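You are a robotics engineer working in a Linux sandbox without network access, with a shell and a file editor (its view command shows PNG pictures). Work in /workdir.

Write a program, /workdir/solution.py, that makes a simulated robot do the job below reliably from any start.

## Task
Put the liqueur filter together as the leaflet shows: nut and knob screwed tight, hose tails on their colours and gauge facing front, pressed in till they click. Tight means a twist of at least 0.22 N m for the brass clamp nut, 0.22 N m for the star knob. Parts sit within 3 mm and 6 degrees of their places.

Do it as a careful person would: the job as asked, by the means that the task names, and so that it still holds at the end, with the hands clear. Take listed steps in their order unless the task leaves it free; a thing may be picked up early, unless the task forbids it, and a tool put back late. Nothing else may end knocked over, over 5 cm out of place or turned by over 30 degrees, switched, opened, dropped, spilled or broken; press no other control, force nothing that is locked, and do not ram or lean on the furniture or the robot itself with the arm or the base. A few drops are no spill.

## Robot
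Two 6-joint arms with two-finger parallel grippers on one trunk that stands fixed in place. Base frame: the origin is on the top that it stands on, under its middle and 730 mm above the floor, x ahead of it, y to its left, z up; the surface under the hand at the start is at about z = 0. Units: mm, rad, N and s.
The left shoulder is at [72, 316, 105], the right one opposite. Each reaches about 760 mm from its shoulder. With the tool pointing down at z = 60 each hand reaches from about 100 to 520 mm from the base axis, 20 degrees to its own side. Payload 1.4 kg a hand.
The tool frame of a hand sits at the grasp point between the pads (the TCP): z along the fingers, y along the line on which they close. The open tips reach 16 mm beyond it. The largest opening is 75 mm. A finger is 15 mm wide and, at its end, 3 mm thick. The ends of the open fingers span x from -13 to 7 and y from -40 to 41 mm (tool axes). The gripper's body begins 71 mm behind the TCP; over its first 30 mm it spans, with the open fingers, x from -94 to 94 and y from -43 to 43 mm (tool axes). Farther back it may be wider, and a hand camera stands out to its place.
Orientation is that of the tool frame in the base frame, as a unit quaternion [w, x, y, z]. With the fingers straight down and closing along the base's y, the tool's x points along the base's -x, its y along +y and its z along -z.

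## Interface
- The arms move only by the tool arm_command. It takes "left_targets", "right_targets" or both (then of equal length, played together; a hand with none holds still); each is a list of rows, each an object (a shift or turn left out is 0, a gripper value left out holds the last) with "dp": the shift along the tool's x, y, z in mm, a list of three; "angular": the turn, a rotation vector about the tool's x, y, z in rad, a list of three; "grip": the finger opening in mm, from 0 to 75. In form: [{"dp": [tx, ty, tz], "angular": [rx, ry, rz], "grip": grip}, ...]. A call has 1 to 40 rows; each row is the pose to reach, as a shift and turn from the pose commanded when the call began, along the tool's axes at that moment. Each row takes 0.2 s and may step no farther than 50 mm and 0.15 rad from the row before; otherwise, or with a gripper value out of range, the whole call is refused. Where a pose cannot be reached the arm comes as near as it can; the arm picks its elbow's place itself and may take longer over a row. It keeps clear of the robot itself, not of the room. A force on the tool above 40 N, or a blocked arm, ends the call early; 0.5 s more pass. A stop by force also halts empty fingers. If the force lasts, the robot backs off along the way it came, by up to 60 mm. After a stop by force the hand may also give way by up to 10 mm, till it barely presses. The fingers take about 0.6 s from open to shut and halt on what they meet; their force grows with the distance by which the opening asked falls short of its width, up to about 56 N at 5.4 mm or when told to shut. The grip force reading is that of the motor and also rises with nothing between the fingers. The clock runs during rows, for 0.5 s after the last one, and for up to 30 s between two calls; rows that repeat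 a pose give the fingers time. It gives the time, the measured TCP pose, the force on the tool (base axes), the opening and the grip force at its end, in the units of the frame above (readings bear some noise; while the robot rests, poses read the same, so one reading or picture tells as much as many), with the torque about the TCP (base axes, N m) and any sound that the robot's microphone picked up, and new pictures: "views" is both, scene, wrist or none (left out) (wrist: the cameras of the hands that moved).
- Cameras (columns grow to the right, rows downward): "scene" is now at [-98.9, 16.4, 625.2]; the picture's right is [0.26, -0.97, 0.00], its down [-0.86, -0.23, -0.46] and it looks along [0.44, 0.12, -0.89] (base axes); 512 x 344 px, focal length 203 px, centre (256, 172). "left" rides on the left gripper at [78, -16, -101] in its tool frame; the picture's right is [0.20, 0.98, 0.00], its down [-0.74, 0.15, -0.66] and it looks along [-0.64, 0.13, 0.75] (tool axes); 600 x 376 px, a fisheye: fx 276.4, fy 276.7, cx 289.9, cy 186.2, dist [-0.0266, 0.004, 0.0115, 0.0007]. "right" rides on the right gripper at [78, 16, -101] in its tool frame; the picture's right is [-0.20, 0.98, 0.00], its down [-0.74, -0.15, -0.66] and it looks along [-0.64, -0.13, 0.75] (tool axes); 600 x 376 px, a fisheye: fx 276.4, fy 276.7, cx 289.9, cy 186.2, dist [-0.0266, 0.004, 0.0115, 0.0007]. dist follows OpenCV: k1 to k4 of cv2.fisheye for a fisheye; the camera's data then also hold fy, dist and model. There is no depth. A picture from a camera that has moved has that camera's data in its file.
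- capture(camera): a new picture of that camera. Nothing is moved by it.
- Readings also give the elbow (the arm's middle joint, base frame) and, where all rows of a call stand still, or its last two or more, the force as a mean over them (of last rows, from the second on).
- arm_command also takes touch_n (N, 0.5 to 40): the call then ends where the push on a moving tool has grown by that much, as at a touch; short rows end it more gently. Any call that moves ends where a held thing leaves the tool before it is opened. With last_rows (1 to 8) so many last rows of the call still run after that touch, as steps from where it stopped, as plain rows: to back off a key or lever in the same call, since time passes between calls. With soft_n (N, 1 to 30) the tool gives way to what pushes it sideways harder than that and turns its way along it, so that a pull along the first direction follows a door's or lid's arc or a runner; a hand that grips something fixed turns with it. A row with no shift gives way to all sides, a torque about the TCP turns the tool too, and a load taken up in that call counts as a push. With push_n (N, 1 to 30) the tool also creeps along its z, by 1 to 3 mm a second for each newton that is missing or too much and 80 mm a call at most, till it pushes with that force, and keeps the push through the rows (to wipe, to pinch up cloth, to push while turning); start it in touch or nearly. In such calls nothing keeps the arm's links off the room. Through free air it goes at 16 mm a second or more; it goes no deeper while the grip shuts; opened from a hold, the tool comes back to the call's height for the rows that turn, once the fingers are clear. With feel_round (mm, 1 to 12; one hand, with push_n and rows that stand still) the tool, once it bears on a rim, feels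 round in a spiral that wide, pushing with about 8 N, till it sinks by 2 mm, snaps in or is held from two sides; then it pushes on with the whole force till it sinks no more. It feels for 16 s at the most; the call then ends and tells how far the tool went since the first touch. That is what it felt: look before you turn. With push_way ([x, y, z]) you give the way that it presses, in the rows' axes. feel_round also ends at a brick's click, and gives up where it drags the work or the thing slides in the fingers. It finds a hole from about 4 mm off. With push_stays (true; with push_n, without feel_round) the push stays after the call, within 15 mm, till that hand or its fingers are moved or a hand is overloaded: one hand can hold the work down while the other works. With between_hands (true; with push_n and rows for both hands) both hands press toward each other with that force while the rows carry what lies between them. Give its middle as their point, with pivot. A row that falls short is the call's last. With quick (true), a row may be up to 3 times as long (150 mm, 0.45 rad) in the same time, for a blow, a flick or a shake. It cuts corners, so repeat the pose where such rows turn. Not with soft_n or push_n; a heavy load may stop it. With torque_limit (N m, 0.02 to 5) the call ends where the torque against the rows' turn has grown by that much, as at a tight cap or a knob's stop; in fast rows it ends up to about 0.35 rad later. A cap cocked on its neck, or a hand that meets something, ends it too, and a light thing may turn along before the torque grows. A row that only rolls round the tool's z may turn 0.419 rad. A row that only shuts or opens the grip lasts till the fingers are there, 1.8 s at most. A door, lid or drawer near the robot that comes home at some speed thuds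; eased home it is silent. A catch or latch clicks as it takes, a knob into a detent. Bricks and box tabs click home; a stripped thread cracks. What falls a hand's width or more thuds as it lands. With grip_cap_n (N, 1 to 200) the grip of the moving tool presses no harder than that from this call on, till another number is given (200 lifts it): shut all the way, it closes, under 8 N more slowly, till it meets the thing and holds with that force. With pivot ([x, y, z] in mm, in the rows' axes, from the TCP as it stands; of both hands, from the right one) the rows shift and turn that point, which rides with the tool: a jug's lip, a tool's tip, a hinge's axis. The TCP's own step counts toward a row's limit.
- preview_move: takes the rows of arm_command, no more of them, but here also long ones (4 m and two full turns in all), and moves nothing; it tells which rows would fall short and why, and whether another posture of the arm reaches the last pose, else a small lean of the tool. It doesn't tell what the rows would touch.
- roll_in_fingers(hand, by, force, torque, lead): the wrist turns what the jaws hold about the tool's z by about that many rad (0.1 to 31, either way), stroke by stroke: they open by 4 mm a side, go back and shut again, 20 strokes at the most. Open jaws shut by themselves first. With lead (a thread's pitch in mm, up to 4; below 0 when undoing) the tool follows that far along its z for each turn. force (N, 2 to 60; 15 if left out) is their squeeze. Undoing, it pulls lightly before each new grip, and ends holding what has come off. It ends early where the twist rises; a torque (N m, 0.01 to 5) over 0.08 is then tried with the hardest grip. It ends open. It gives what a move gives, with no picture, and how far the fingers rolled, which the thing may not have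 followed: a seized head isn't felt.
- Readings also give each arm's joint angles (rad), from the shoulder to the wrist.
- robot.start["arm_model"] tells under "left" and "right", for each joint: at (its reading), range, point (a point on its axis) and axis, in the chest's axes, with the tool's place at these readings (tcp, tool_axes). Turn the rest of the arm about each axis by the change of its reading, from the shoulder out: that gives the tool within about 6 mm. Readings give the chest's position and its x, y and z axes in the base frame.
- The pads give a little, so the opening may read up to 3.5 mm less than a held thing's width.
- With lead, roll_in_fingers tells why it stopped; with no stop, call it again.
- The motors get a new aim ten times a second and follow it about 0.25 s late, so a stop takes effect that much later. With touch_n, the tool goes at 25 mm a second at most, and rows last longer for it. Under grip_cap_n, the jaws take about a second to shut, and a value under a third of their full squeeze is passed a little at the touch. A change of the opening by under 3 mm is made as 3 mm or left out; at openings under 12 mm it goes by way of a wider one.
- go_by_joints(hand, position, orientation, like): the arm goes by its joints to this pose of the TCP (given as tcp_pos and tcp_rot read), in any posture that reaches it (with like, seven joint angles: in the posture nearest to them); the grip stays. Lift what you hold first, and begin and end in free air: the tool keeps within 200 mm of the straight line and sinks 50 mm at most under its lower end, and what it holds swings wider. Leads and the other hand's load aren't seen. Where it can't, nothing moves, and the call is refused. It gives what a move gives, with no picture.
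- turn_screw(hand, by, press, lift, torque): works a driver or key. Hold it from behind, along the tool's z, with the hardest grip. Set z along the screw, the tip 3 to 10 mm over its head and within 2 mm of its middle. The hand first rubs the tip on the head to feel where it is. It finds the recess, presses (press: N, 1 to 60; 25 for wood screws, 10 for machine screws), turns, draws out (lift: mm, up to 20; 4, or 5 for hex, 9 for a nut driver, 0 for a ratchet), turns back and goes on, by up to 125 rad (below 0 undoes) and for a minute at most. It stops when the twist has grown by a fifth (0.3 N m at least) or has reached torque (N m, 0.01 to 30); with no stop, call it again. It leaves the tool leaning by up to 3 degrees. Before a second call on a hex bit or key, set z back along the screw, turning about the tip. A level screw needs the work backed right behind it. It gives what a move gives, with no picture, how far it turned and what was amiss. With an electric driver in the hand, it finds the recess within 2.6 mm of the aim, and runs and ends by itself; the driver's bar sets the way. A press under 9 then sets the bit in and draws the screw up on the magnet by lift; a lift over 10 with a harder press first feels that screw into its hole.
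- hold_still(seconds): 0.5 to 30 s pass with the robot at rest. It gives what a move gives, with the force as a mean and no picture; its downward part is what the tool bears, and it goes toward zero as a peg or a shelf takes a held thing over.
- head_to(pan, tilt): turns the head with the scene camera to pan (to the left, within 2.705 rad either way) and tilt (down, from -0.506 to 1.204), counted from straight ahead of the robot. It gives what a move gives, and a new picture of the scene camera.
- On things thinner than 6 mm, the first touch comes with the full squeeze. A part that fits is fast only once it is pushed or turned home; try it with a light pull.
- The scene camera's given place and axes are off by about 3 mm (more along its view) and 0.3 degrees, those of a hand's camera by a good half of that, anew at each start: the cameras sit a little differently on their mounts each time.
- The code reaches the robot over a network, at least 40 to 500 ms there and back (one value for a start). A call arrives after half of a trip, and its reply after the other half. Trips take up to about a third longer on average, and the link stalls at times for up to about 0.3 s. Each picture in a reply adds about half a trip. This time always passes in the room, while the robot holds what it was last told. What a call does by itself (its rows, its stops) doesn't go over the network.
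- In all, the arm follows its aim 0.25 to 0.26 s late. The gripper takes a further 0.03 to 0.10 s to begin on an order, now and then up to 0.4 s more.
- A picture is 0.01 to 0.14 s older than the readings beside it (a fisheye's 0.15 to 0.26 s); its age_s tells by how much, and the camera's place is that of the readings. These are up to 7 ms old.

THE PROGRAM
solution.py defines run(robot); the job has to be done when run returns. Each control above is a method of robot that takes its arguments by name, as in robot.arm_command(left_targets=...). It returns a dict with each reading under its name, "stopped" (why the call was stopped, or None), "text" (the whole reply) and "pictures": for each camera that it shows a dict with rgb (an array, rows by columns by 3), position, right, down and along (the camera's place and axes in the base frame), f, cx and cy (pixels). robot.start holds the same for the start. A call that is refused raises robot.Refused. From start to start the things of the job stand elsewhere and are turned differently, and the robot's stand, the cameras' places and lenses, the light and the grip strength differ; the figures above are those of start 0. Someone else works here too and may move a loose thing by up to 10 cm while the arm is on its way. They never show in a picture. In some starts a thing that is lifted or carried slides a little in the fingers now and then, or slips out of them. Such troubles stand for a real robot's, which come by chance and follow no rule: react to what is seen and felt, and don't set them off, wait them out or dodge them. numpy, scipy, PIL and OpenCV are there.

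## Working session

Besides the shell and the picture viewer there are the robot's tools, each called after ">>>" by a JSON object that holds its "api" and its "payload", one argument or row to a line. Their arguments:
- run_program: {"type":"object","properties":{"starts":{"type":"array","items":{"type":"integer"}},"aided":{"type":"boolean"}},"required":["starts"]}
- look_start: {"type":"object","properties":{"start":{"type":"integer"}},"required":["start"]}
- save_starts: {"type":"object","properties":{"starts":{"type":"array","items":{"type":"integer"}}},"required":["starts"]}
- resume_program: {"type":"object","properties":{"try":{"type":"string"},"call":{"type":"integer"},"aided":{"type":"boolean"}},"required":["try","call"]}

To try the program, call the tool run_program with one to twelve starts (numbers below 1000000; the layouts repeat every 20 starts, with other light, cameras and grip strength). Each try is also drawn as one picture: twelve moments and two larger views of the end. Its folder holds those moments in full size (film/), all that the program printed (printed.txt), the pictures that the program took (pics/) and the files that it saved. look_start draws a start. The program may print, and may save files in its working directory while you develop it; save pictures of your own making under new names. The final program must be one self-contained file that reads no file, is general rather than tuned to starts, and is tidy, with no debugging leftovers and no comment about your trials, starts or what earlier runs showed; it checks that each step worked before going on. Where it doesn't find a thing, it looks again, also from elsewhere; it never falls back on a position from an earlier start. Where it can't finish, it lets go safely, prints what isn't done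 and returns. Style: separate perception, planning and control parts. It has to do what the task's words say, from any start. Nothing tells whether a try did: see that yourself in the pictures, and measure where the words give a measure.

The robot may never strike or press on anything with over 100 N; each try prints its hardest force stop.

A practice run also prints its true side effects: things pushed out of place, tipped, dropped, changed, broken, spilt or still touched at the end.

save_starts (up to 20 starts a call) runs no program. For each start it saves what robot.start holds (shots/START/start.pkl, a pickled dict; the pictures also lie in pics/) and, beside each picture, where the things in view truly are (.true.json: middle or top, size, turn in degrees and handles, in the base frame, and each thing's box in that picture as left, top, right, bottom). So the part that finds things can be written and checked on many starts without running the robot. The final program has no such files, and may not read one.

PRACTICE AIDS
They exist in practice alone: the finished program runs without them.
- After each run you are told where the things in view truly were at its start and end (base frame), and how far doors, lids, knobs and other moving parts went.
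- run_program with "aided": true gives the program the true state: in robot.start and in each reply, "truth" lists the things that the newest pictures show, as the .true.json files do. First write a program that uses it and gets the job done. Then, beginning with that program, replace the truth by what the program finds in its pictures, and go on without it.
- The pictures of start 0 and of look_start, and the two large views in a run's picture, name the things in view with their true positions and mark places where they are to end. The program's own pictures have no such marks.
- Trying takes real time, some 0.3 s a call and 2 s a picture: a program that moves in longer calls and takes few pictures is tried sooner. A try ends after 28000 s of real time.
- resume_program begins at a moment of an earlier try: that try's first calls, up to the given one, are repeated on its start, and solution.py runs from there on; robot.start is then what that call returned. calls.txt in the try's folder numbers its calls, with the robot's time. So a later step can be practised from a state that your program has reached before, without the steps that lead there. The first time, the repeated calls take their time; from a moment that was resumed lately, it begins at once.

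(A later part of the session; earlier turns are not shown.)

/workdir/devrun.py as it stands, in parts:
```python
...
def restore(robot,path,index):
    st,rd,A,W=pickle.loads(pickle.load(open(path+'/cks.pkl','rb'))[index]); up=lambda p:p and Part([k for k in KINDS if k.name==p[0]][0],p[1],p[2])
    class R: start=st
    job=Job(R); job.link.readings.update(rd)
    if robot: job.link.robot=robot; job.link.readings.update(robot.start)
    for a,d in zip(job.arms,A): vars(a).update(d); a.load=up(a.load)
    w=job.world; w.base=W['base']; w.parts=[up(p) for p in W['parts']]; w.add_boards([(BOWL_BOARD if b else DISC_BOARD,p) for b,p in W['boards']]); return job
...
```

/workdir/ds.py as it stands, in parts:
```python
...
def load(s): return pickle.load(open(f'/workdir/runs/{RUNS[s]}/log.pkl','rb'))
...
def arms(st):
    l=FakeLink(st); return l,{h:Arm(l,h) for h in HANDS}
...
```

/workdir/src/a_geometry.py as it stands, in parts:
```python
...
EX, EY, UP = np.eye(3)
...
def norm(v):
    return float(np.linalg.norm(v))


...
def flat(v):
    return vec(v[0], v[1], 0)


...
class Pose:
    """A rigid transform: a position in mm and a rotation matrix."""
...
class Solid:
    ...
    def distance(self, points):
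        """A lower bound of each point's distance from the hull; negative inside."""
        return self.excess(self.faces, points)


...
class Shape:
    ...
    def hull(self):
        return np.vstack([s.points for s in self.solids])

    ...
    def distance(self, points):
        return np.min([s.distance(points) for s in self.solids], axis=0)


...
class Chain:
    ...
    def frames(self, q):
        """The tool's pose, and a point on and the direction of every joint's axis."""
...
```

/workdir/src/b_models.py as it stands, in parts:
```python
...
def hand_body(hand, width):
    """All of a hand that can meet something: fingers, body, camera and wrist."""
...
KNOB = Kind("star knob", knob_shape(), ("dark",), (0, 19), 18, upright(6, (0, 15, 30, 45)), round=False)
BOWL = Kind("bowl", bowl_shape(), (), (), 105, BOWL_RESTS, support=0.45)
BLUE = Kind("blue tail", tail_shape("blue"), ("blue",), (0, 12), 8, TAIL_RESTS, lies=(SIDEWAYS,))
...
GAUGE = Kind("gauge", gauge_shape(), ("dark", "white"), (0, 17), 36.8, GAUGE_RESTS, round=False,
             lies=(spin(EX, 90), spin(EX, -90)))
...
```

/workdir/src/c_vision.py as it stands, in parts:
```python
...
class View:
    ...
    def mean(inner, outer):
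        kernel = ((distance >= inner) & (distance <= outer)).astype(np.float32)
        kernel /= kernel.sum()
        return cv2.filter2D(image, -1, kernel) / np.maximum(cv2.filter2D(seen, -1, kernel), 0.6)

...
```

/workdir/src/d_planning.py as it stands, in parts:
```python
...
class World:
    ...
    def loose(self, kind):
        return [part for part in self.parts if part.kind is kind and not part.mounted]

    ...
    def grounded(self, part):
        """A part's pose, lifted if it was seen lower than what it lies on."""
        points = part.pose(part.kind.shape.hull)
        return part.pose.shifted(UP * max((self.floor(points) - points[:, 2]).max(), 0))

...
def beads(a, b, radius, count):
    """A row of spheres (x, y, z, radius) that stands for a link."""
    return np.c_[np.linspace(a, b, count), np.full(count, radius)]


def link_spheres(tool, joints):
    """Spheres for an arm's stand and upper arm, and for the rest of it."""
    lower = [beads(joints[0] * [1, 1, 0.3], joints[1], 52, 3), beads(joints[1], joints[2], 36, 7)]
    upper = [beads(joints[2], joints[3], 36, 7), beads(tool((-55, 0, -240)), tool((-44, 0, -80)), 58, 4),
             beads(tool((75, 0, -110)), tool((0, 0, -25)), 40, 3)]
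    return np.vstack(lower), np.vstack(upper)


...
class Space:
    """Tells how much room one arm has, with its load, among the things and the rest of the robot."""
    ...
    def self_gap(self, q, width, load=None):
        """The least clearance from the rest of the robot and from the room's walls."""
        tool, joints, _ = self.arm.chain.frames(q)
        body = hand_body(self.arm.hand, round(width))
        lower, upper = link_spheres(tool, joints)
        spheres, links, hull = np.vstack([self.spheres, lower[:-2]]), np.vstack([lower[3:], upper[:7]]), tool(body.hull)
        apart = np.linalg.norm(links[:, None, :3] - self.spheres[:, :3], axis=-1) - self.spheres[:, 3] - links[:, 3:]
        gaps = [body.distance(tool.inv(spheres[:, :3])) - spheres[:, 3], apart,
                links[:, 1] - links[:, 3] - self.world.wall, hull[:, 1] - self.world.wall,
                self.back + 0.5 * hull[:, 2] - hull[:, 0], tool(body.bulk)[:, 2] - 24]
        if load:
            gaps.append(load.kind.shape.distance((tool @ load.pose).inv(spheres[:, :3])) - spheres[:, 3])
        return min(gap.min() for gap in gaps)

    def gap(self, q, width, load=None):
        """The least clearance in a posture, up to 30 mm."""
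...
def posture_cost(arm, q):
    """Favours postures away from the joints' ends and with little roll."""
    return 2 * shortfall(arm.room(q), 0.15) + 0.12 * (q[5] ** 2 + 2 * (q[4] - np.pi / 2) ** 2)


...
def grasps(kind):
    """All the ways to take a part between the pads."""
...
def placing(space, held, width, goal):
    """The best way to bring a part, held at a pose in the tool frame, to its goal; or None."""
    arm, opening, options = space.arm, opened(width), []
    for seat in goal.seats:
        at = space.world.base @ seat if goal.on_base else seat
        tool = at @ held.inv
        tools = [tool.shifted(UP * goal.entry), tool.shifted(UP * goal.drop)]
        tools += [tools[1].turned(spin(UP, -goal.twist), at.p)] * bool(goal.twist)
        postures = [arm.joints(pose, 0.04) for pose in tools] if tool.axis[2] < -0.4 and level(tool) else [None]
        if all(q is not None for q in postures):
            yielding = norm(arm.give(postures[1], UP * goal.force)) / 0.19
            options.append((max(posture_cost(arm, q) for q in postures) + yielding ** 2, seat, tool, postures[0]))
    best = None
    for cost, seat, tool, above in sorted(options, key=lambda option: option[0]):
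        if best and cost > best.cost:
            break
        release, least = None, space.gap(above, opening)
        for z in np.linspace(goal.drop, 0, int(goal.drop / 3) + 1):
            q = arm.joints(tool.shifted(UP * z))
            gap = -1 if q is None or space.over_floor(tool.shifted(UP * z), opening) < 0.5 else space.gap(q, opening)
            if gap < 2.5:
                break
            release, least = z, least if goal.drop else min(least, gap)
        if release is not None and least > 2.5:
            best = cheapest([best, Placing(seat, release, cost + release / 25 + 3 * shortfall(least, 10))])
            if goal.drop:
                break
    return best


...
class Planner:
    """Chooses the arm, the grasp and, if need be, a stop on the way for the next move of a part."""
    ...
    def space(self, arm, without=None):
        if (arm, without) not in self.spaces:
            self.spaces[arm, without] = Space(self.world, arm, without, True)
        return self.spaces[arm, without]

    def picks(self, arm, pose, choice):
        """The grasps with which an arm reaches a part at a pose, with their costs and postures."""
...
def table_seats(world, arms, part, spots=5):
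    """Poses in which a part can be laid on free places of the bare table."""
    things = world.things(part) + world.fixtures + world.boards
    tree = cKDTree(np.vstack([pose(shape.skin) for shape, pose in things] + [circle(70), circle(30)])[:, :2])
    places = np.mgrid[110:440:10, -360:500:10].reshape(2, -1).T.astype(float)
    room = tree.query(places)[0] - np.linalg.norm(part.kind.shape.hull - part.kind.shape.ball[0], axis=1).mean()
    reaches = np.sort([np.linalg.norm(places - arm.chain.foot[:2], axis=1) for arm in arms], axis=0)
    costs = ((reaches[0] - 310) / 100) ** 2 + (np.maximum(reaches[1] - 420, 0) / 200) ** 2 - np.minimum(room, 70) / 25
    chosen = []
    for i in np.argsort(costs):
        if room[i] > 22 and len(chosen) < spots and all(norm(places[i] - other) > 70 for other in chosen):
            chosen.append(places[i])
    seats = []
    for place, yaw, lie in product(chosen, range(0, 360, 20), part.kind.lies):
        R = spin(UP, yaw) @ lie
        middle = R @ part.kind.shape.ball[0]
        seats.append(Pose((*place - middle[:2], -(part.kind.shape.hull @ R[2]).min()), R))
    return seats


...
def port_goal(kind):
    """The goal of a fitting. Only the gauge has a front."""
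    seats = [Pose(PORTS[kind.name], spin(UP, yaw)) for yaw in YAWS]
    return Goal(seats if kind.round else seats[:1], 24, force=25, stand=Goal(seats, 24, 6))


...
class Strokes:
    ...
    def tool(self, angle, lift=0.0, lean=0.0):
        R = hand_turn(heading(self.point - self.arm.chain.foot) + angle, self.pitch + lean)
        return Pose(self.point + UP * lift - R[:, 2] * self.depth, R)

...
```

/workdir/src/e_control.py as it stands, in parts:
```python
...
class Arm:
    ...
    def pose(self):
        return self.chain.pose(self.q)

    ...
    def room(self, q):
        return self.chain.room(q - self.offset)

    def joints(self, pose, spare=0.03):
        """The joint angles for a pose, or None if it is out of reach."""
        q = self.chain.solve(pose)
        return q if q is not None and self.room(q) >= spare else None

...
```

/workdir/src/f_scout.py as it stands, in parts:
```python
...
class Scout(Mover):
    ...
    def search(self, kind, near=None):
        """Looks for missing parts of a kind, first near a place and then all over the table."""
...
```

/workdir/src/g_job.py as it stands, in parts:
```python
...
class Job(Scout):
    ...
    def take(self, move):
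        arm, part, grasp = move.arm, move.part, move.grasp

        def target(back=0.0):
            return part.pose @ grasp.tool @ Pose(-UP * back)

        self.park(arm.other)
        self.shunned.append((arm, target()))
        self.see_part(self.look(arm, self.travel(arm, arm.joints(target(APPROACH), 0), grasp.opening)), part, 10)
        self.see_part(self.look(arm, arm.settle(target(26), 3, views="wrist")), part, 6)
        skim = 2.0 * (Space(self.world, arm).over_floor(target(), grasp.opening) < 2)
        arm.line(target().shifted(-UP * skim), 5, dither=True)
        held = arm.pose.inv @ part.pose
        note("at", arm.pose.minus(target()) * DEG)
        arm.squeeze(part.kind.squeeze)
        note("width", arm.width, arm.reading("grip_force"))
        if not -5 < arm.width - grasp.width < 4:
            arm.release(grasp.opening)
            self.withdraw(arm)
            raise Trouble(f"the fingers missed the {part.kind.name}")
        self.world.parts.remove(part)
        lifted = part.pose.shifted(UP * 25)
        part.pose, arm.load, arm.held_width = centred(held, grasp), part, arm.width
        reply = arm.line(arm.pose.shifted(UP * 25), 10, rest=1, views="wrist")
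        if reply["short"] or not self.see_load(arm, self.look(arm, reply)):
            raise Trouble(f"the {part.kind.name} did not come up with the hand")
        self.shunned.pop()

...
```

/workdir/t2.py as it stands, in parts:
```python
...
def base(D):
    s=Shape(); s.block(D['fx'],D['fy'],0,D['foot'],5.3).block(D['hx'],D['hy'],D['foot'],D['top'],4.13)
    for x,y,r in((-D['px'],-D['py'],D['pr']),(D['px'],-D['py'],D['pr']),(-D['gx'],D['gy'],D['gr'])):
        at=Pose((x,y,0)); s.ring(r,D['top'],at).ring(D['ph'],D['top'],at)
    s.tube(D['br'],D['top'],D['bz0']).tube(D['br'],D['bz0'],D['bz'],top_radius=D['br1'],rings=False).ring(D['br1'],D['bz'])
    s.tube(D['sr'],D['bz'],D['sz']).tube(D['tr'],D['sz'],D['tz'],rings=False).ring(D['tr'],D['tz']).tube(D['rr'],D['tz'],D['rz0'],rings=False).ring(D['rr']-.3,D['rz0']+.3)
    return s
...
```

```bash
cd /workdir && cat > t28.py <<'E'
import devrun,re; from devrun import *
out=pickle.load(open('runs/039_start0/self.pkl','rb'))
job=restore(None,'runs/037_start0',0); job.world.base=Pose((600,0,0)); job.world.wall=-2000
B,F=pickle.load(open('selfdata.pkl','rb'))
for h,qs,t in out:
    m=re.search(r'short: row ([\d, ]+)\(row (\d+): ([^;]*);',t); k=len(qs)
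    if m:
        k=int(m.group(2))-1
        if 'body' in m.group(3) and k>8: B.append((h,qs[k],qs[k-1]))
    F+=[(h,q) for q in qs[8:k]]
pickle.dump((B,F),open('selfdata2.pkl','wb')); print(len(B),len(F))
SP={a.hand:Space(job.world,a,other_parked=True) for a in job.arms}
for h,q,_ in sorted(B,key=lambda b:(b[0],b[1][0])):
    g=SP[h].self_gap(q,75)
    if g>0:
        arm=job.arms[h=='right']; tool,j,_=arm.chain.frames(q); hull=tool(hand_body(h,75).hull); d=np.linalg.norm((hull-arm.chain.foot)[:,:2],axis=1); 
        print(h[0],np.degrees(q).round(),round(g),'tcp',(tool.p-arm.chain.foot).round(),'cam',(tool((78,16 if h=='right' else -16,-108))-arm.chain.foot).round(),'near',(hull[d.argmin()]-arm.chain.foot).round())
E
python3 t28.py
```

```text
344 13621
l [-130.  -24.  147.   57.   91.   87.] 19 tcp [-64. 141.  22.] cam [-10. 202. 129.] near [-21.  97.  72.]
l [-129.  -41.  160.   12.   90.    0.] 11 tcp [-153.  188.   47.] cam [-57.  96.  59.] near [-53.   5. 230.]
l [-128.  -31.  146.   62.   71.  -80.] 3 tcp [-75. 117.  38.] cam [-138.   27.  115.] near [-50.  55. 100.]
l [-116.  -22.  143.   69.   48. -105.] 12 tcp [ 14. 153.  50.] cam [-108.  103.   75.] near [-20.  81.  95.]
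l [-108.  -15.  136.   65.   86.   33.] 20 tcp [ -7. 135.  52.] cam [ 52. 108. 169.] near [ 54.  81. 154.]
l [-108.  -20.  145.   54.   95.   82.] 33 tcp [-21. 165.  18.] cam [ 62. 195. 119.] near [  1. 107.  67.]
l [-106.   -9.  131.   74.   89.    2.] 1 tcp [-27. 106.  67.] cam [  2.  67. 192.] near [-11.  42. 179.]
l [-106.  -29.  149.   51.   63.  -69.] 8 tcp [ -5. 165.  27.] cam [-96.  84.  84.] near [-4. 93. 83.]
l [-105.  -20.  146.   54.   89.  113.] 20 tcp [ -3. 188.  20.] cam [ 47. 247. 131.] near [-34.  88.  86.]
l [-101.  -25.  139.   67.   86.   75.] 19 tcp [ 25. 149.  62.] cam [ 96. 160. 176.] near [ 23.  88. 131.]
l [-101.  -20.  143.   66.   52. -105.] 20 tcp [ 41. 151.  39.] cam [-88. 138.  74.] near [ 3. 92. 74.]
l [-97.  14. 129.  71.  86.   7.] 6 tcp [  4. 111.  28.] cam [ 21. 112. 161.] near [  7.  84. 155.]
l [-97. -37. 156.  12.  90.   0.] 17 tcp [-29. 255.  57.] cam [  2. 125.  69.] near [-44.  47. 241.]
l [ -94.  -20.  142.   64.   64. -101.] 28 tcp [ 23. 158.  34.] cam [-96. 156.  96.] near [-12. 102.  76.]
l [-92. -20. 144.  57. 111.  91.] 33 tcp [-24. 165.  23.] cam [ 87. 187.  96.] near [  4. 106.  67.]
l [-90. -26. 142.  60.  71. -81.] 22 tcp [ 13. 157.  41.] cam [-92. 126. 117.] near [ -7.  93. 102.]
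l [-87. -19. 143.  54.  91.  34.] 25 tcp [ 28. 141.  24.] cam [ 84.  79. 129.] near [ 75.  54. 152.]
l [-87.   3. 137.  69.  68.  34.] 4 tcp [92. 93. 46.] cam [105. 103. 179.] near [29. 75. 91.]
l [-85. -11. 134.  65.  87.  21.] 23 tcp [ 36. 128.  49.] cam [ 68.  75. 168.] near [ 54.  52. 153.]
l [-81.  -1. 129.  73.  87.   8.] 10 tcp [ 33. 116.  59.] cam [ 48.  82. 187.] near [ 28.  61. 176.]
l [-78. -18. 138.  64.  89.  13.] 2 tcp [ 37. 116.  50.] cam [ 55.  47. 164.] near [ 36.  29. 147.]
l [-77.  14. 125.  76.  80.  13.] 10 tcp [ 64. 108.  47.] cam [ 80. 110. 180.] near [25. 90. 39.]
l [-71. -23. 146.  51.  97.  52.] 0 tcp [ 62. 138.  19.] cam [127.  70. 114.] near [21. 90. 85.]
l [-70. -18. 146.  50.  93.  49.] 1 tcp [ 74. 131.  10.] cam [130.  65. 113.] near [27. 92. 78.]
l [ -70.  -27.  143.   66.   80. -103.] 9 tcp [ 38. 144.  41.] cam [-50. 182. 134.] near [ 65.  54. 123.]
l [-60. -38. 153.  29.  60. -34.] 7 tcp [158. 154.  57.] cam [ 36. 101.  76.] near [-17.  62. 252.]
l [-52.   8. 127.  79. 112. -29.] 22 tcp [  7. 145.  73.] cam [ 21. 132. 206.] near [  3. 102.  65.]
l [-48. -35. 156.  32.  52. -50.] 6 tcp [181.  88.  33.] cam [49. 99. 54.] near [17. 85. 60.]
l [-35. -14. 147.  59. 116. -63.] 16 tcp [ 28. 154.  41.] cam [  7. 149. 173.] near [ 20.  88. 104.]
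l [-35. -10. 152.  49. 124. -70.] 3 tcp [ 28. 173.  25.] cam [ 16. 161. 159.] near [73. 58. 33.]
l [ 15.  10. 135.  73.  65.  28.] 1 tcp [  66. -108.   52.] cam [  90. -116.  184.] near [ 71. -41.  93.]
l [ 39. -13. 143.  61.  76.  50.] 7 tcp [  42. -129.   31.] cam [   6. -153.  158.] near [ 38. -68.  81.]
l [ 61.  -2. 137.  61.  77.  38.] 10 tcp [   9. -144.   26.] cam [ -30. -146.  154.] near [ 41. -91.  76.]
l [ 62. -25. 146.  57.  98.  72.] 14 tcp [  53. -138.   26.] cam [ -36. -170.  122.] near [ 26. -81.  92.]
l [ 67. -15. 143.  56.  93. -37.] 6 tcp [  82. -105.   21.] cam [ 84. -35. 135.] near [ 68. -17. 160.]
l [ 77. -25. 137.  67.  91.  35.] 15 tcp [   6. -131.   67.] cam [-65. -89. 173.] near [ 40. -80. 135.]
l [ 81.   4. 124.  51.  89. -27.] 6 tcp [  56. -230.   24.] cam [  66. -148.  130.] near [  52. -126.  154.]
l [ 82.  -2. 132.  38.  98.  32.] 5 tcp [  34. -248.   14.] cam [ -45. -182.  100.] near [ -44. -153.  119.]
l [ 84.  23. 104.  70. 100. -30.] 5 tcp [  77. -243.   34.] cam [  78. -203.  162.] near [  69. -176.  151.]
r [-125.   13.  131.   68.   71.   27.] 4 tcp [  -9. -138.   30.] cam [  -5. -153.  163.] near [-11. -95.  21.]
r [-109.  -32.  141.   71.   85.  -86.] 1 tcp [ -69. -113.   64.] cam [-144.  -64.  164.] near [-56. -53. 113.]
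r [-109.  -26.  143.   63.   90.   24.] 1 tcp [ -18. -109.   44.] cam [ 46. -64. 152.] near [ 43. -39. 176.]
r [-108.  -27.  148.   52.  105.   67.] 8 tcp [ -49. -144.   19.] cam [  57. -151.  102.] near [-28. -81.  83.]
r [-106.  -23.  150.   19.   90.    0.] 19 tcp [ -68. -237.   23.] cam [ -18. -122.   69.] near [-30. -90.  80.]
r [-100.   -0.  137.   61.   82.   23.] 21 tcp [  18. -125.   19.] cam [  52. -104.  147.] near [ 48. -75. 136.]
r [-98. -13. 137.  66.  80.  43.] 3 tcp [  41. -132.   52.] cam [  89. -115.  177.] near [ -1. -87. 102.]
r [-94.   4. 130.  69.  99. -20.] 3 tcp [ -49. -121.   39.] cam [-42. -92. 169.] near [-30. -65. 160.]
r [-93. -11. 143.  54.  87.  24.] 11 tcp [  19. -127.   11.] cam [ 63. -78. 128.] near [ 54. -52. 112.]
r [-91. -25. 143.  59. 103.  77.] 21 tcp [   3. -156.   37.] cam [ 104. -152.  124.] near [ 13. -92. 101.]
r [-89. -33. 154.  17.  64. -27.] 17 tcp [  59. -241.   51.] cam [  -9. -126.   65.] near [-33. -58. 238.]
r [ -88.  -18.  140.   71.   61. -116.] 19 tcp [  51. -141.   39.] cam [ -67. -178.   91.] near [ 59. -71. 141.]
r [-85.  -1. 138.  72.  65.  37.] 4 tcp [103. -80.  62.] cam [111. -95. 195.] near [ 40. -62. 105.]
r [-79.   3. 141.  58.  70.  39.] 2 tcp [101. -92.  13.] cam [122. -89. 145.] near [ 40. -76.  60.]
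r [-75. -15. 145.  59. 129. 104.] 5 tcp [ -31. -168.   21.] cam [  99. -174.   53.] near [   2. -105.   55.]
r [-75. -20. 145.  52.  86. -57.] 11 tcp [  16. -152.   17.] cam [ -62. -111.  118.] near [ 22. -90.  84.]
r [-72. -26. 145.  61.  92.  70.] 8 tcp [  74. -119.   36.] cam [150. -82. 141.] near [ 45. -65. 104.]
r [-70. -25. 143.  60.  85. -70.] 16 tcp [  25. -148.   38.] cam [ -63. -131.  139.] near [ 12. -87. 106.]
r [-70. -13. 143.  64. 127. -67.] 29 tcp [ -81. -164.   78.] cam [ -73. -147.  211.] near [ 24. -99.  76.]
r [-67. -26. 147.  59.  93.  82.] 12 tcp [  87. -115.   25.] cam [167. -86. 129.] near [ 64. -59.  75.]
r [-65. -24. 146.  60. 129.  93.] 17 tcp [  -1. -163.   37.] cam [ 124. -129.   72.] near [ 20. -88.  85.]
r [ 44. -27. 151.  51.  60. -80.] 8 tcp [ 76. 137.  12.] cam [133.  27.  65.] near [50. 68. 67.]
r [ 52. -16. 142.  61.  74.  68.] 29 tcp [ 18. 161.  45.] cam [-19. 188. 171.] near [ 14.  99. 112.]
r [ 54. -32. 157.  14.  90.   0.] 6 tcp [142. 195.  29.] cam [53. 99. 59.] near [ 68.  29. 239.]
r [ 54. -24. 146.  60. 101. 101.] 15 tcp [ 80. 129.  22.] cam [ 25. 211. 113.] near [ 84.  37. 104.]
r [ 63. -25. 138.  65.  92.  63.] 12 tcp [ 36. 141.  60.] cam [-46. 158. 165.] near [ 26.  81. 128.]
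r [ 64. -26. 151.  20.  89.  -2.] 14 tcp [105. 219.  29.] cam [ 40. 110.  73.] near [47. 78. 83.]
r [ 82. -18. 145.  53. 104. -92.] 33 tcp [106. 160.  34.] cam [153. 139. 158.] near [  3. 109.  79.]
r [ 88.  25.  95.  79. 112. -46.] 3 tcp [ 98. 272.  76.] cam [100. 249. 208.] near [104. 219. 200.]
r [ 93. -21. 133.  68.  90. -49.] 5 tcp [ 28. 146.  76.] cam [ 78.  86. 185.] near [ -5.  95. 126.]
```

```bash
cd /workdir && cat > t29.py <<'E'
import devrun,re; from devrun import *
from scipy.optimize import differential_evolution
job=restore(None,'runs/037_start0',0)
B,F=pickle.load(open('selfdata2.pkl','rb'))
rng=np.random.default_rng(0)
def prep(L):
    out=[]
    for h,q in L:
        arm=job.arms[h=='right']; tool,j,_=arm.chain.frames(q); s=1 if h=='left' else -1
        if norm(flat(tool.p)-arm.chain.foot)>260 or abs(tool.p[1])<140: continue
        lower,_=link_spheres(tool,j); body=hand_body(h,75)
        out.append((h,tool.inv.R,tool.inv(arm.chain.foot),(body.distance(tool.inv(lower[3:-2,:3]))-lower[3:-2,3]).min()))
    return out
PB=prep([(h,q) for h,q,_ in B]); PF=prep([F[i] for i in rng.choice(len(F),2500,False)]); print(len(PB),len(PF))
def gaps(P,S):
    g=np.zeros(len(P))
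    for h in HANDS:
        I=[i for i,p in enumerate(P) if p[0]==h]; R=np.array([P[i][1] for i in I]); t=np.array([P[i][2] for i in I])
        pts=np.einsum('nij,kj->nki',R,S[:,:3])+t[:,None]
        g[I]=np.minimum((hand_body(h,75).distance(pts.reshape(-1,3)).reshape(len(I),-1)-S[:,3]).min(1),[P[i][3] for i in I])
    return g
def sph(x): return np.array([(x[0],x[1],x[2],x[3]),(x[0],-x[1],x[2],x[3]),(x[4],0,x[5],x[6]),(x[7],0,105,x[8])])
def cost(x):
    S=sph(x); return (np.maximum(gaps(PB,S),0)).mean()*3+np.maximum(-gaps(PF,S),0).mean()
r=differential_evolution(cost,[(-40,40),(0,100),(0,120),(10,70),(-30,40),(0,90),(20,70),(0,40),(20,60)],maxiter=40,popsize=8,seed=0,polish=False)
print(r.x,r.fun); S=sph(r.x); print(np.percentile(gaps(PB,S),[5,25,50,75,95,100]),np.percentile(gaps(PF,S),[1,5,10,25]))
S0=np.array([(7,0,20,52),(17,0,62,52),(27,0,105,52)]); print(np.percentile(gaps(PB,S0),[5,25,50,75,95,100]),np.percentile(gaps(PF,S0),[1,5,10,25]))
E
time python3 t29.py
```

```text
328 1916
[-5.3 62.5 59.8 48.  20.8 22.5 35.2  8.3 59.7] 1.2696852278530528
[-26.4 -17.6 -11.1  -5.4  -0.2   5.5] [-18.6  -8.   -1.8  11.6]
[-28.3 -13.8  -4.6   7.2  32.8  55.5] [-18.7  -5.5   2.9  18.9]
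real	0m21.052s
user	0m20.657s
sys	0m0.083s
```

```bash
cd /workdir && sed -n '/STEP 4 /,$p' runs/037_start9/log.txt | cut -c1-150 | grep -v -E "rate|base [01]| load | off |TRUE lined|located" | head -75; grep -B12 -A6 "TROUBLE stack filter pad 2" runs/037_start0/log.txt | cut -c1-150 | tail -12
```

```text
  338 STEP 4 stack filter pad 1 t=338.4
  338 plan filter pad [313.1 382.5  18.3] left 0.70 (35, 3) direct
  349 see filter pad 0.88 0.90 1.00 [ 0.4 -0.4  1.3  0.2  0.   0. ] #50
  354 see filter pad 0.72 0.80 1.00 [ 0.   0.3  0.3 -0.  -0.   0. ] #51
  360 at [ 0.1  0.6  0.7  0.2 -0.2  0. ]
  362 width 52.90 8.60
  366 TROUBLE stack filter pad 1 the fingers missed the filter pad
  370 plan filter pad [313.7 199.5  18.4] left 0.71 (35, 3) direct
  376 see filter pad 0.84 0.85 1.00 [0.9 0.6 0.4 0.1 0.  0. ] #52
  381 see filter pad 0.79 0.81 1.00 [ 0.4  0.5  0.1 -0.1  0.   0. ] #53
  386 at [ 1.3 -0.2  1.1 -0.1 -0.4  0.1]
  390 width 53.20 6.20
  411 down 85.90 -0.17 [0.2, -0.8, 1.2]
  418 down 3.11 2.47 [-0.9, 0.4, 1.4]
  422    TRUE let go filter pad [ 0.  0. 64.] tilt 0 yaw 127 [62.0, 66.0]
  422 seated 0.97 0.74 1.00 [ 0.7 -0.3 -0.2 -0.4 -0.   0.3] #64
  422 STEP 5 stack drain disc 2 t=422.3
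  422 plan drain disc [412.7 422.   12. ] left 0.43 (28, 8.5) direct
  430 see drain disc 0.91 0.91 1.00 [ 0.2 -0.3  1.8  0.1 -0.   0. ] #65
  435 see drain disc 0.85 0.82 1.00 [0.1 0.7 0.5 0.1 0.1 0. ] #66
  441 at [ 0.2 -0.6 -0.2 -0.1 -0.1 -0.2]
  443 width 56.70 26.50
  463 down 81.90 -0.05 [0.1, 0.1, -0.3]
  470 down 3.03 1.35 [-1.1, 0.5, 0.4]
  474    TRUE let go drain disc [ 0. -1. 71.] tilt 0 yaw -81 [66.0, 76.0]
  474 seated 0.89 0.76 0.87 [-0.7  0.1 -0.1 -0.  -0.   0. ] #75
  474 STEP 6 stack filter pad 2 t=474.1
  474 plan filter pad [313.3 289.4  18. ] left 0.33 (28, 3) direct
  479 see filter pad 0.88 0.87 1.00 [ 1.1  1.   0.8  0.1 -0.   0. ] #76
  484 see filter pad 0.83 0.82 1.00 [0.4 1.1 0.3 0.  0.  0. ] #77
  490 at [ 2.4  0.7  1.9  0.  -0.4  0.2]
  492 width 57.50 4.80
  518 down 71.90 1.52 [0.1, -0.4, -0.6]
  526 down 0.00 10.59 [-0.5, 2.1, 3.8]
  529    TRUE let go filter pad [ 0.  0. 64.] tilt 0 yaw 127 [62.0, 66.0]
  529 seated 0.05 0.28 0.80 [-1.3  0.4 -0.5 -0.2  0.   0.1] #90
  529 TROUBLE stack filter pad 2 the filter pad is gone from where it was
  545 seated 0.57 0.34 0.79 [ 0.6  3.4  0.7 -0.1  0.1  0.1] #92
  545 seated 0.55 0.26 1.00 [-1.3  4.2  0.5 -0.1 -0.2  0.1] #94
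  553 found filter pad []
  604 found filter pad []
  646 found filter pad []
  646 plan filter pad [313.5 382.4  19.8] left 0.40 (28, 3) direct
  653 see filter pad 0.87 0.87 1.00 [ 1.7 -0.4 -0.4 -0.   0.   0. ] #95
  658 see filter pad 0.80 0.81 1.00 [-0.2 -0.1 -0.1  0.   0.1  0. ] #96
  664 at [-0.4  0.3 -0.5 -0.2 -0.3  0. ]
  666 width 57.00 6.80
  690 down 71.90 0.15 [-0.3, 0.6, -0.3]
  695 STOPPED stopped in row 18 (left hand): the held thing left the tool; the commanded pose is now the measured one
  699 TROUBLE stack filter pad 2 the hand with the filter pad was stopped
  730 down 71.90 0.74 [0.2, 0.3, 0.9]
  738 down 0.00 13.36 [-1.5, 3.4, 6.0]
  741    TRUE let go filter pad [ 1.  0. 78.] tilt 0 yaw 102 [76.0, 80.0]
  741 seated 0.72 0.60 0.87 [-0.  -0.3  0.1  0.3  0.2 -0.3] #114
  741 STEP 7 stack drain disc 3 t=741.4
  741 plan drain disc [407.1 335.7  11.2] left 0.20 (20, 8.5) direct
  747 see drain disc 0.94 0.94 1.00 [ 0.6 -0.4  1.9  0.   0.1  0. ] #115
  752 see drain disc 0.92 0.92 1.00 [-0.6  0.2  0.  -0.   0.1  0. ] #116
  757 at [-0.2  0.5  0.2 -0.  -0.1 -0. ]
  759 width 52.70 25.20
  782 down 67.90 1.05 [0.1, -0.2, 0.0]
  789 down 0.00 4.10 [0.2, 0.1, 0.9]
  793    TRUE let go drain disc [ 1.  0. 89.] tilt 0 yaw 82 [84.0, 94.0]
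  793 seated 0.85 0.79 1.00 [ 0.5 -1.8  2.5 -0.2 -0.1  0.1] #127
  793 STEP 8 stack filter pad 3 t=792.9
  833 found filter pad []
  876 found filter pad []
  876 TROUBLE stack filter pad 3 the filter pad is nowhere to be seen
  927 found filter pad []
  970 found filter pad []
  970 TROUBLE stack filter pad 3 the filter pad is nowhere to be seen
 1019 found filter pad []
 1062 found filter pad []
 1062 TROUBLE stack filter pad 3 the filter pad is nowhere to be seen
 1111 found filter pad []
  298 plan filter pad [279.7 340.7  18.1] left 0.34 (28, 3) direct
  304 see filter pad 0.87 0.85 1.00 [-0.3  0.6  1.3  0.1 -0.   0. ] #73
  309 see filter pad 0.88 0.88 1.00 [ 0.1  0.1 -0.1  0.1 -0.   0. ] #74
  314 at [-1.1 -0.3 -0.3 -0.1  0.3 -0.2]
  316 width 52.90 8.90
  320 TROUBLE stack filter pad 2 the fingers missed the filter pad
  323 located 0.61 [304.7 158.1   0. ] -97.56
  323 plan filter pad [285.7 522.1  20.4] left 0.34 (28, 3) direct
  327 see filter pad 0.86 0.84 1.00 [0.1 0.5 1.3 0.2 0.  0. ] #75
  332 see filter pad 0.85 0.85 1.00 [-1.   0.9 -0.4  0.1 -0.  -0. ] #76
  337 at [ 0.2 -0.2 -0.8  0.1  0.   0. ]
  339 width 57.50 6.70
```

```bash
cd /workdir && python3 show.py 037s9:87-90,92,94,112-114,127 5 300 70; awk '$2>512 && $2<530' runs/037_start9/trace.txt | cut -c1-200;  awk '$2>688 && $2<700' runs/037_start9/trace.txt | cut -c1-200
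```

```text
129 513.5 arm_ l n15  -> p[168.   -0.2 180.1] w57.5 g5 F[-0.5  0.7  0.1] T[0.01, 0.01, -0.02]  
130 518.5 arm_ l n19  -> p[169.3  -2.2 160.5] w57.5 g5 F[ 0.1 -0.4 -0.6] T[-0.03, -0.01, 0.01]  
131 525.5 arm_ l n29  -> p[169.8  -3.3  97.4] w57.5 g5 F[-0.5  2.1  3.8] T[0.01, 0.0, -0.01]  
132 527.0 arm_ l n1  -> p[170.   -2.8  94.3] w71.6 g0 F[0. 0. 1.] T[0.03, 0.03, -0.02]  
133 529.4 arm_ l n7  -> p[165.4  18.1 133.4] w71.6 g0 F[-1.2 -0.7 -1.6] T[-0.01, -0.04, 0.02]  
180 689.8 arm_ l n19  -> p[169.4   2.1 156.6] w57.0 g6 F[-0.3  0.6 -0.3] T[0.0, 0.02, 0.0]  
181 694.8 arm_ l n29  -> p[169.4  -2.5  93.8] w53.2 g8 F[-0.3  0.   1.2] T[0.06, -0.06, 0.02] stopped in row 18 (left hand): the held thing left the tool; the commanded pose is now the measured one {'
182 696.0 go_b l n0  -> p[169.5  -2.5  93.8] w53.2 g7 F[-0.8 -0.6  0. ] T[0.0, -0.06, 0.0]  
183 699.2 arm_ l n11  -> p[170.8  -4.9 178.3] w53.2 g7 F[ 0.1  0.4 -1.6] T[-0.03, 0.0, -0.02]  
```

View /workdir/v/a.png

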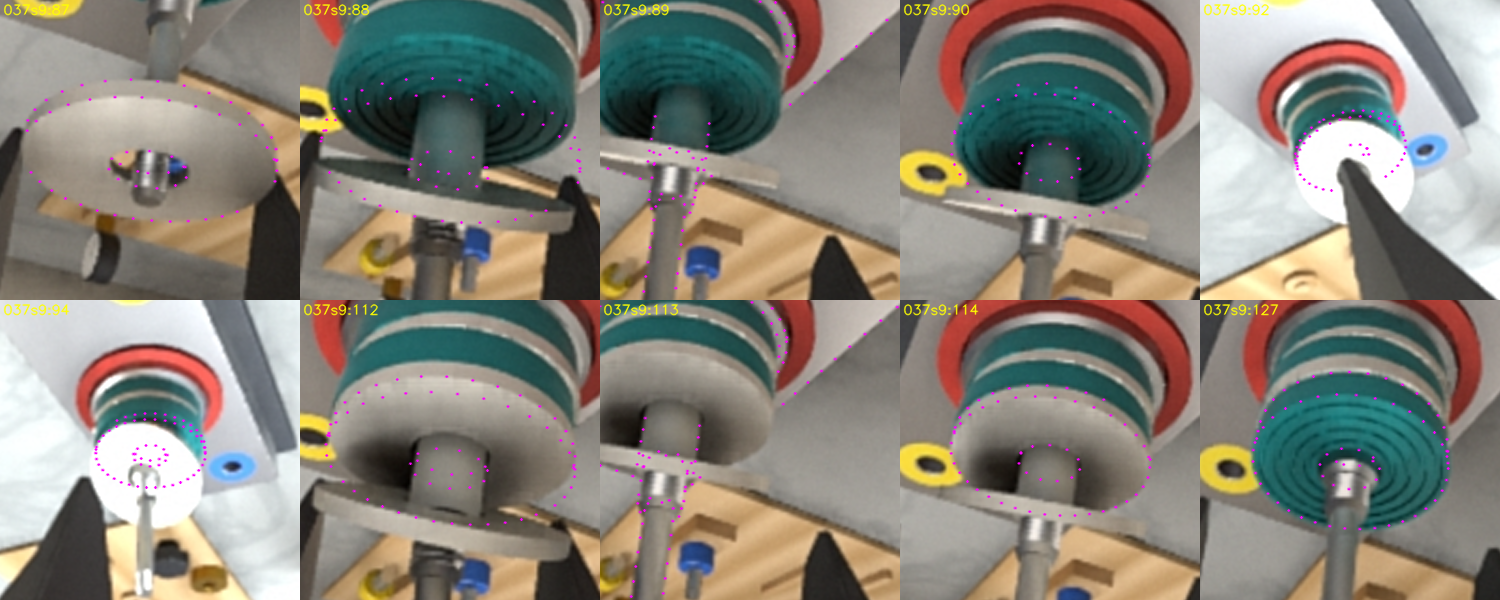

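```bash
cd /workdir && for s in 13 5; do sed -n '/STEP 12 /,/STEP 13/p' runs/037_start$s/log.txt | cut -c1-150 | grep -v -E "base [01]| off |located" | head -42; done; grep -E "STEP" runs/037_start5/log.txt | awk '{printf "%s:%s ",$3,$1}'
```

```text
  913 STEP 12 put on the bowl t=913.0
  913 plan bowl [ 332.2 -590.6   59.4] right 2.34 (28, 95) direct
  920 see bowl 0.00 0.43 0.89 [-0.8  1.   2.5 -0.3 -0.1 -0. ] #137
  920 TROUBLE put on the bowl the bowl is gone from where it was
  929 rate bowl [ 331.3 -589.2   57.5] 2 0.20 2
  929 found bowl []
  982 rate bowl [ 332.4 -592.9   57.6] 3 0.29 5
  982 rate bowl [ 339.8 -602.8   51. ] 6 0.16 5
  982 found bowl []
 1037 rate bowl [ 333.7 -592.9   56.3] 3 0.43 1
 1037 found bowl [(([ 334.6, -594.6,   57.4]), 0)]
 1037 plan bowl [ 334.6 -594.6   57.4] right 1.73 (28, 95) direct
 1049 see bowl 0.69 0.61 0.89 [-7.1  6.8  8.4 -0.8  0.4 -0. ] #138
 1049 TROUBLE put on the bowl the bowl is not as it was
 1052 plan bowl [ 327.9 -587.    65.8] right 2.91 (28, 95) direct
 1057 see bowl 0.65 0.52 0.90 [ 1.7  3.1 -0.6  0.7  0.1 -0. ] #139
 1061 see bowl 0.66 0.54 0.92 [ 0.4 -1.3 -0.4  0.   0.  -0. ] #140
 1066 at [-0.1 -0.2  0.4  0.  -0.  -0.3]
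 1068 width 26.40 30.80
 1070 load 0.52 0.75 [-0.5 -0.3  0.5  0.4 -0.4 -0.2] #141
 1079 load 0.56 0.75 [-1.  -0.1  0.5 -0.  -0.7  0. ] #142
 1083 load 0.57 0.75 [ 0.4 -0.1 -0.8  0.2 -0.2 -0.1] #144
 1087 load 0.56 0.75 [-0.1 -0.1  0.2  0.  -0.  -0. ] #146
 1087    TRUE lined bowl [  0.2   1.  219. ] tilt 0 yaw -104 [166.0, 272.0]
 1093 load 0.57 0.75 [-0.1  0.   0.1 -0.  -0.   0. ] #148
 1097 load 0.55 0.75 [-0.1 -0.1  0.   0.  -0.1 -0. ] #150
 1097    TRUE lined bowl [  0.   0. 137.] tilt 1 yaw -104 [84.0, 190.0]
 1102 load 0.53 0.76 [-0.1  0.3  0.1 -0.1  0.1  0. ] #152
 1102 down 20 0.19 [1.1, 0.8, -0.9]
 1106 load 0.48 0.75 [ 1.1  0.3 -0.7 -0.2  0.5  0.1] #153
 1106 down 0.00 1.65 [-0.7, 0.0, -2.1]
 1110    TRUE let go bowl [-1.2 -0.7 97. ] tilt 0 yaw -103 [45.0, 150.0]
 1110 seated 1.00 0.56 0.91 [-1.5 -0.9  1.3  0.2  0.5 -0.4] #155
 1110 STEP 13 start the star knob t=1109.6
  921 STEP 12 put on the bowl t=921.1
  921 plan bowl [ 453.8 -410.6   52.2] right 0.48 (35, 95) direct
  928 see bowl 0.69 0.61 0.87 [-9.4  2.9  7.6 -0.4  0.5 -0. ] #139
  928 TROUBLE put on the bowl the bowl is not as it was
  932 plan bowl [ 444.9 -407.3   59.8] right 2.57 (28, 95) direct
  936 see bowl 0.63 0.47 0.91 [ 1.   2.8  1.1  0.2 -0.3 -0. ] #140
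  941 see bowl 0.65 0.52 0.92 [ 0.1 -0.7 -0.5 -0.2  0.2 -0. ] #141
  946 at [ 0.9  0.4  0.2  0.  -0.   0.1]
  948 width 27.30 28.30
  950 load 0.57 0.75 [-0.3  0.   0.1  0.1 -0.1 -0.1] #142
  957 load 0.65 0.76 [-0.9  0.3  0.6 -0.1 -0.3  0. ] #143
  962 load 0.65 0.76 [-0.1  0.   0.5  0.   0.2 -0. ] #145
  966 load 0.64 0.75 [ 0.  -0.  -0.1  0.1  0.  -0. ] #147
  970 load 0.64 0.75 [-0.  -0.   0.1 -0.   0.1  0. ] #149
  974 load 0.63 0.76 [-0.1  0.  -0.2  0.  -0.2 -0. ] #151
  974    TRUE lined bowl [ -0.1   1.4 222. ] tilt 1 yaw -24 [169.0, 275.0]
  980 load 0.62 0.75 [ 0.2  0.1 -0.  -0.1 -0.   0.1] #153
  984 load 0.65 0.76 [ 0.1 -0.1 -0.5  0.  -0.3 -0. ] #155
  988 load 0.61 0.76 [-0.2 -0.   0.   0.  -0.3 -0. ] #157
  992 load 0.60 0.76 [-0.2  0.1  0.1 -0.  -0.   0. ] #159
  997 load 0.62 0.76 [-0.  -0.  -0.2  0.  -0.1 -0. ] #161
  997    TRUE lined bowl [ -0.8   0.6 138. ] tilt 1 yaw -24 [85.0, 192.0]
 1002 load 0.66 0.76 [ 0.1  0.1  0.1 -0.1  0.3  0. ] #163
 1002 down 20 -0.38 [0.0, 1.2, -1.3]
 1006 load 0.57 0.76 [-0.2  0.6  0.3 -0.4  0.1  0.2] #164
 1006 down 0.00 0.57 [-0.2, 0.9, -0.2]
 1010    TRUE let go bowl [ 0.1 -1.4 98. ] tilt 0 yaw -24 [45.0, 150.0]
 1010 seated 1.00 0.61 0.91 [ 1.2 -0.6  0.6  0.4  0.5 -0. ] #166
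 1010 STEP 13 start the star knob t=1009.9
0:6 1:81 2:179 3:251 4:301 5:355 6:416 7:467 8:513 9:564 10:612 11:660 12:921 13:1010 14:1072 15:1330 
```

```bash
cd /workdir && python3 show.py 037s13:137-141+037s5:139,140,142 4 380; python3 - <<'E'
import pickle,numpy as np
T=pickle.load(open('/workdir/truth0.pkl','rb'))
for s in (13,5): print([x for x in T[s] if x['name']=='filter bowl'])
E
```

```text
[{'name': 'filter bowl', 'centre': [329.0, -588.0, 60.0], 'size': [82.0, 82.0, 105.0], 'yaw': -119.0, 'tilt': 0, 'foot_top_z': [8.0, 113.0], 'box': [343, 91, 371, 127]}]
[{'name': 'filter bowl', 'centre': [446.0, -406.0, 60.0], 'size': [82.0, 82.0, 105.0], 'yaw': -98.0, 'tilt': 0, 'foot_top_z': [8.0, 113.0], 'box': [367, 140, 401, 172]}]
```

View /workdir/v/a.png

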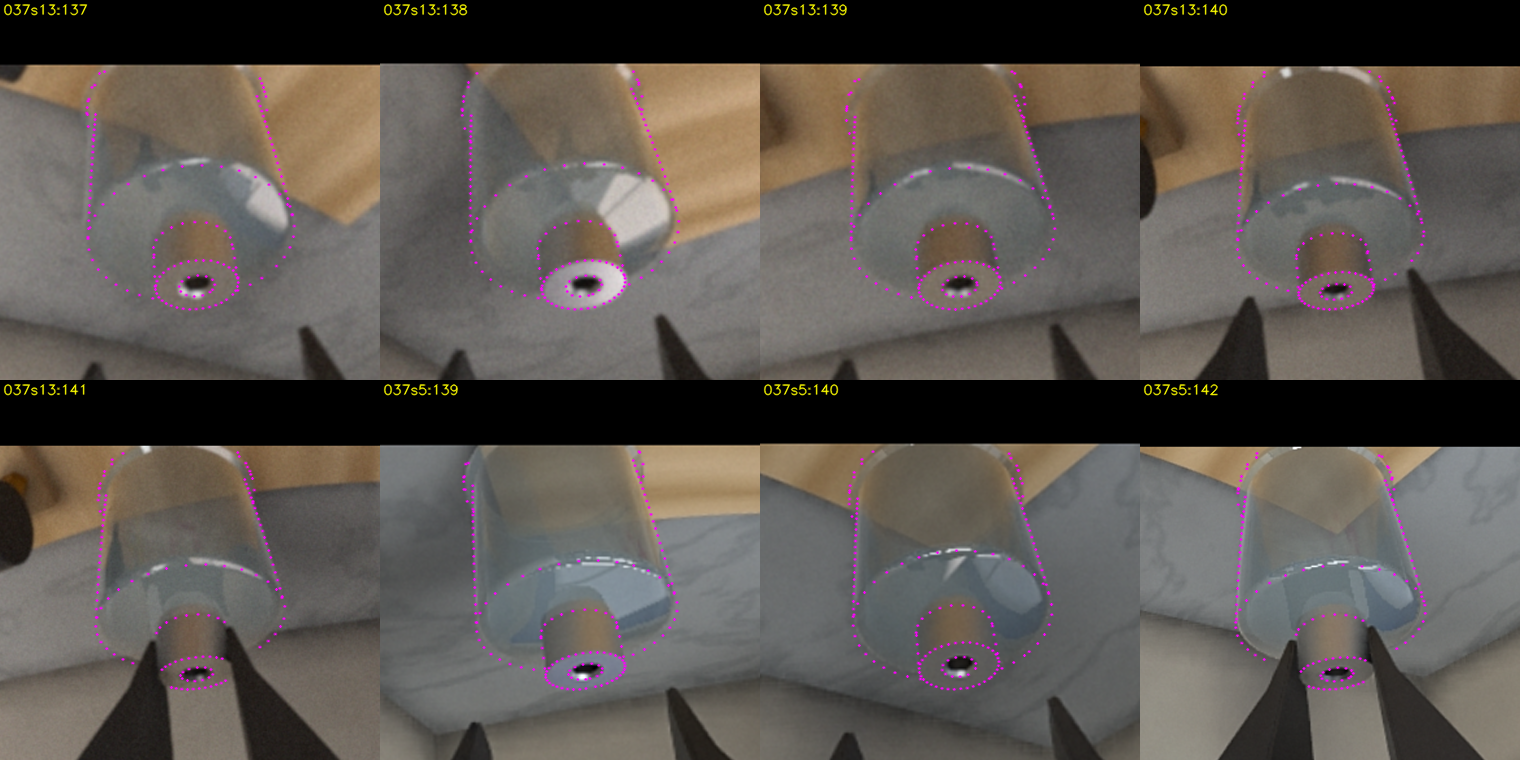

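```bash
cd /workdir && python3 - <<'E'
import re
def sub(f,a,b,n=1):
    s=open('src/'+f).read(); assert s.count(a)>=1,(f,a); open('src/'+f,'w').write(s.replace(a,b,n))
sub('d_planning.py','''    lower = [beads(joints[0] * [1, 1, 0.3], joints[1], 52, 3), beads(joints[1], joints[2], 36, 7)]''',
'''    foot = joints[0] * [1, 1, 0]
    lower = [beads(foot + (-5, -62, 58), foot + (-5, 62, 58), 47, 3), beads(foot + UP * 104, joints[1], 54, 2),
             beads(joints[1], joints[2], 36, 7)]''')
sub('d_planning.py','np.vstack([lower[3:], upper[:7]])','np.vstack([lower[5:], upper[:7]])')
sub('d_planning.py','(np.maximum(reaches[1] - 420, 0) / 200)','(np.maximum(reaches[-1] - 420, 0) / 200)')
sub('d_planning.py','''        if all(q is not None for q in postures):
            yielding = norm(arm.give(postures[1], UP * goal.force)) / 0.19
            options.append((max(posture_cost(arm, q) for q in postures) + yielding ** 2, seat, tool, postures[0]))''',
'''        if all(q is not None for q in postures):
            give = arm.give(postures[1], -UP * goal.force)
            if not goal.force or arm.room(postures[1] + give) > 0 and space.self_gap(postures[1] + give, width) > 0:
                cost = max(posture_cost(arm, q) for q in postures) + (norm(give) / 0.21) ** 2
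                options.append((cost, seat, tool, postures[0]))''')
sub('d_planning.py','force=25, stand','force=28, stand')
sub('b_models.py','BOWL_RESTS, support=0.45','BOWL_RESTS, support=0.38')
sub('g_job.py','if not -5 < arm.width - grasp.width < 4','if not -7 < arm.width - grasp.width < 4')
E
cat > t30.py <<'E'
import devrun,time; from devrun import *
job=restore(None,'runs/037_start5',15); w=job.world
print(w.base.p,w.base.yaw,[(p.kind.name,p.middle,round(p.pose.tilt)) for p in w.parts if not p.mounted])
g=w.loose(GAUGE)[0]; print(g.pose.p,g.pose.R.round(2), w.grounded(g).p)
P=Planner(w,job.arms,[])
for arm in job.arms:
    for c,gr,qs in sorted(P.picks(arm,w.grounded(g),grasps(GAUGE)),key=lambda x:x[0]):
        print(arm.hand,round(c,2),gr.family,np.degrees(qs[0]),[round(P.space(arm).gap(q,gr.opening),1) for q in qs[:2]],[round(P.space(arm).self_gap(q,gr.opening),1) for q in qs[:2]])
E
python3 t30.py; python3 - <<'E'
import pickle,numpy as np
T=pickle.load(open('/workdir/truth0.pkl','rb'))
for s in range(20):
  for x in T[s]:
    if x['name'] in('pressure gauge','blue hose tail','yellow hose tail') and x['tilt']>20: print(s,x['name'],x['centre'],x['yaw'],x['tilt'],x['foot_top_z'],'r %.0f %.0f'%(np.hypot(x['centre'][0]-60,x['centre'][1]-300),np.hypot(x['centre'][0]-60,x['centre'][1]+300)))
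E
```

```text
[168.9 -20.1   0. ] 38.71726897744136 [('blue tail', array([ 277.1, -175.3,   15.3]), 93), ('yellow tail', array([ 270.5, -294. ,   31.7]), 0), ('gauge', array([ 219.1, -308. ,   16.6]), 97)]
[ 227.2 -330.    19.3] [[ 0.9  0.3 -0.3]
 [ 0.4 -0.   0.9]
 [ 0.3 -1.  -0.1]] [ 227.2 -330.    20.8]
right 3.99 (-105, 270) [-28.7 -21.8 147.9  50.2  72.8  38.6] [np.float64(-3.5), np.float64(-1.7)] [np.float64(-3.5), np.float64(-1.7)]
right 4.02 (-90, 270) [-16.4 -38.3 153.3  48.3  85.9  53.1] [np.float64(-6.4), np.float64(-5.9)] [np.float64(-6.4), np.float64(-5.9)]
right 4.1 (75, 90) [ 49.  -31.2 157.8  50.  116.6 -60.9] [np.float64(1.4), np.float64(-6.0)] [np.float64(1.4), np.float64(-6.0)]
right 4.14 (62, 90) [ 58.6 -13.  155.5  49.2 126.4 -44.8] [np.float64(-9.7), np.float64(-3.7)] [np.float64(-9.7), np.float64(-3.7)]
right 4.17 (90, 90) [ 29.2 -44.9 157.6  52.6  98.8 -83.1] [np.float64(-8.1), np.float64(-10.0)] [np.float64(-8.1), np.float64(-10.0)]
right 4.21 (-75, 270) [  5.1 -48.  156.5  50.1 106.5  72.9] [np.float64(-4.5), np.float64(-10.5)] [np.float64(-4.5), np.float64(-10.5)]
3 blue hose tail [192.0, -12.0, 20.0] -155.0 90 [8.0, 32.0] r 339 317
4 blue hose tail [284.0, -115.0, 12.0] -121.0 90 [-1.0, 25.0] r 472 291
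4 yellow hose tail [241.0, -289.0, 20.0] 0.0 90 [6.0, 34.0] r 616 181
5 blue hose tail [274.0, -173.0, 20.0] 33.0 90 [5.0, 34.0] r 519 249
5 pressure gauge [219.0, -306.0, 17.0] 22.0 97 [-2.0, 36.0] r 627 159
6 blue hose tail [201.0, -11.0, 20.0] 170.0 90 [8.0, 32.0] r 341 322
7 blue hose tail [261.0, -241.0, 12.0] 127.0 86 [-4.0, 29.0] r 577 209
7 pressure gauge [204.0, -430.0, 20.0] -5.0 82 [-7.0, 48.0] r 744 194
8 blue hose tail [250.0, -345.0, 13.0] 19.0 84 [-4.0, 30.0] r 672 195
9 yellow hose tail [239.0, -297.0, 20.0] 92.0 90 [8.0, 32.0] r 623 179
13 blue hose tail [255.0, -351.0, 20.0] -64.0 90 [5.0, 34.0] r 680 202
16 blue hose tail [242.0, -375.0, 20.0] 0.0 90 [8.0, 32.0] r 699 197
18 blue hose tail [280.0, -194.0, 13.0] 14.0 84 [-6.0, 32.0] r 541 244
19 blue hose tail [209.0, -14.0, 20.0] -29.0 90 [8.0, 33.0] r 348 322
19 pressure gauge [245.0, -265.0, 16.0] -17.0 103 [-2.0, 35.0] r 595 188
```

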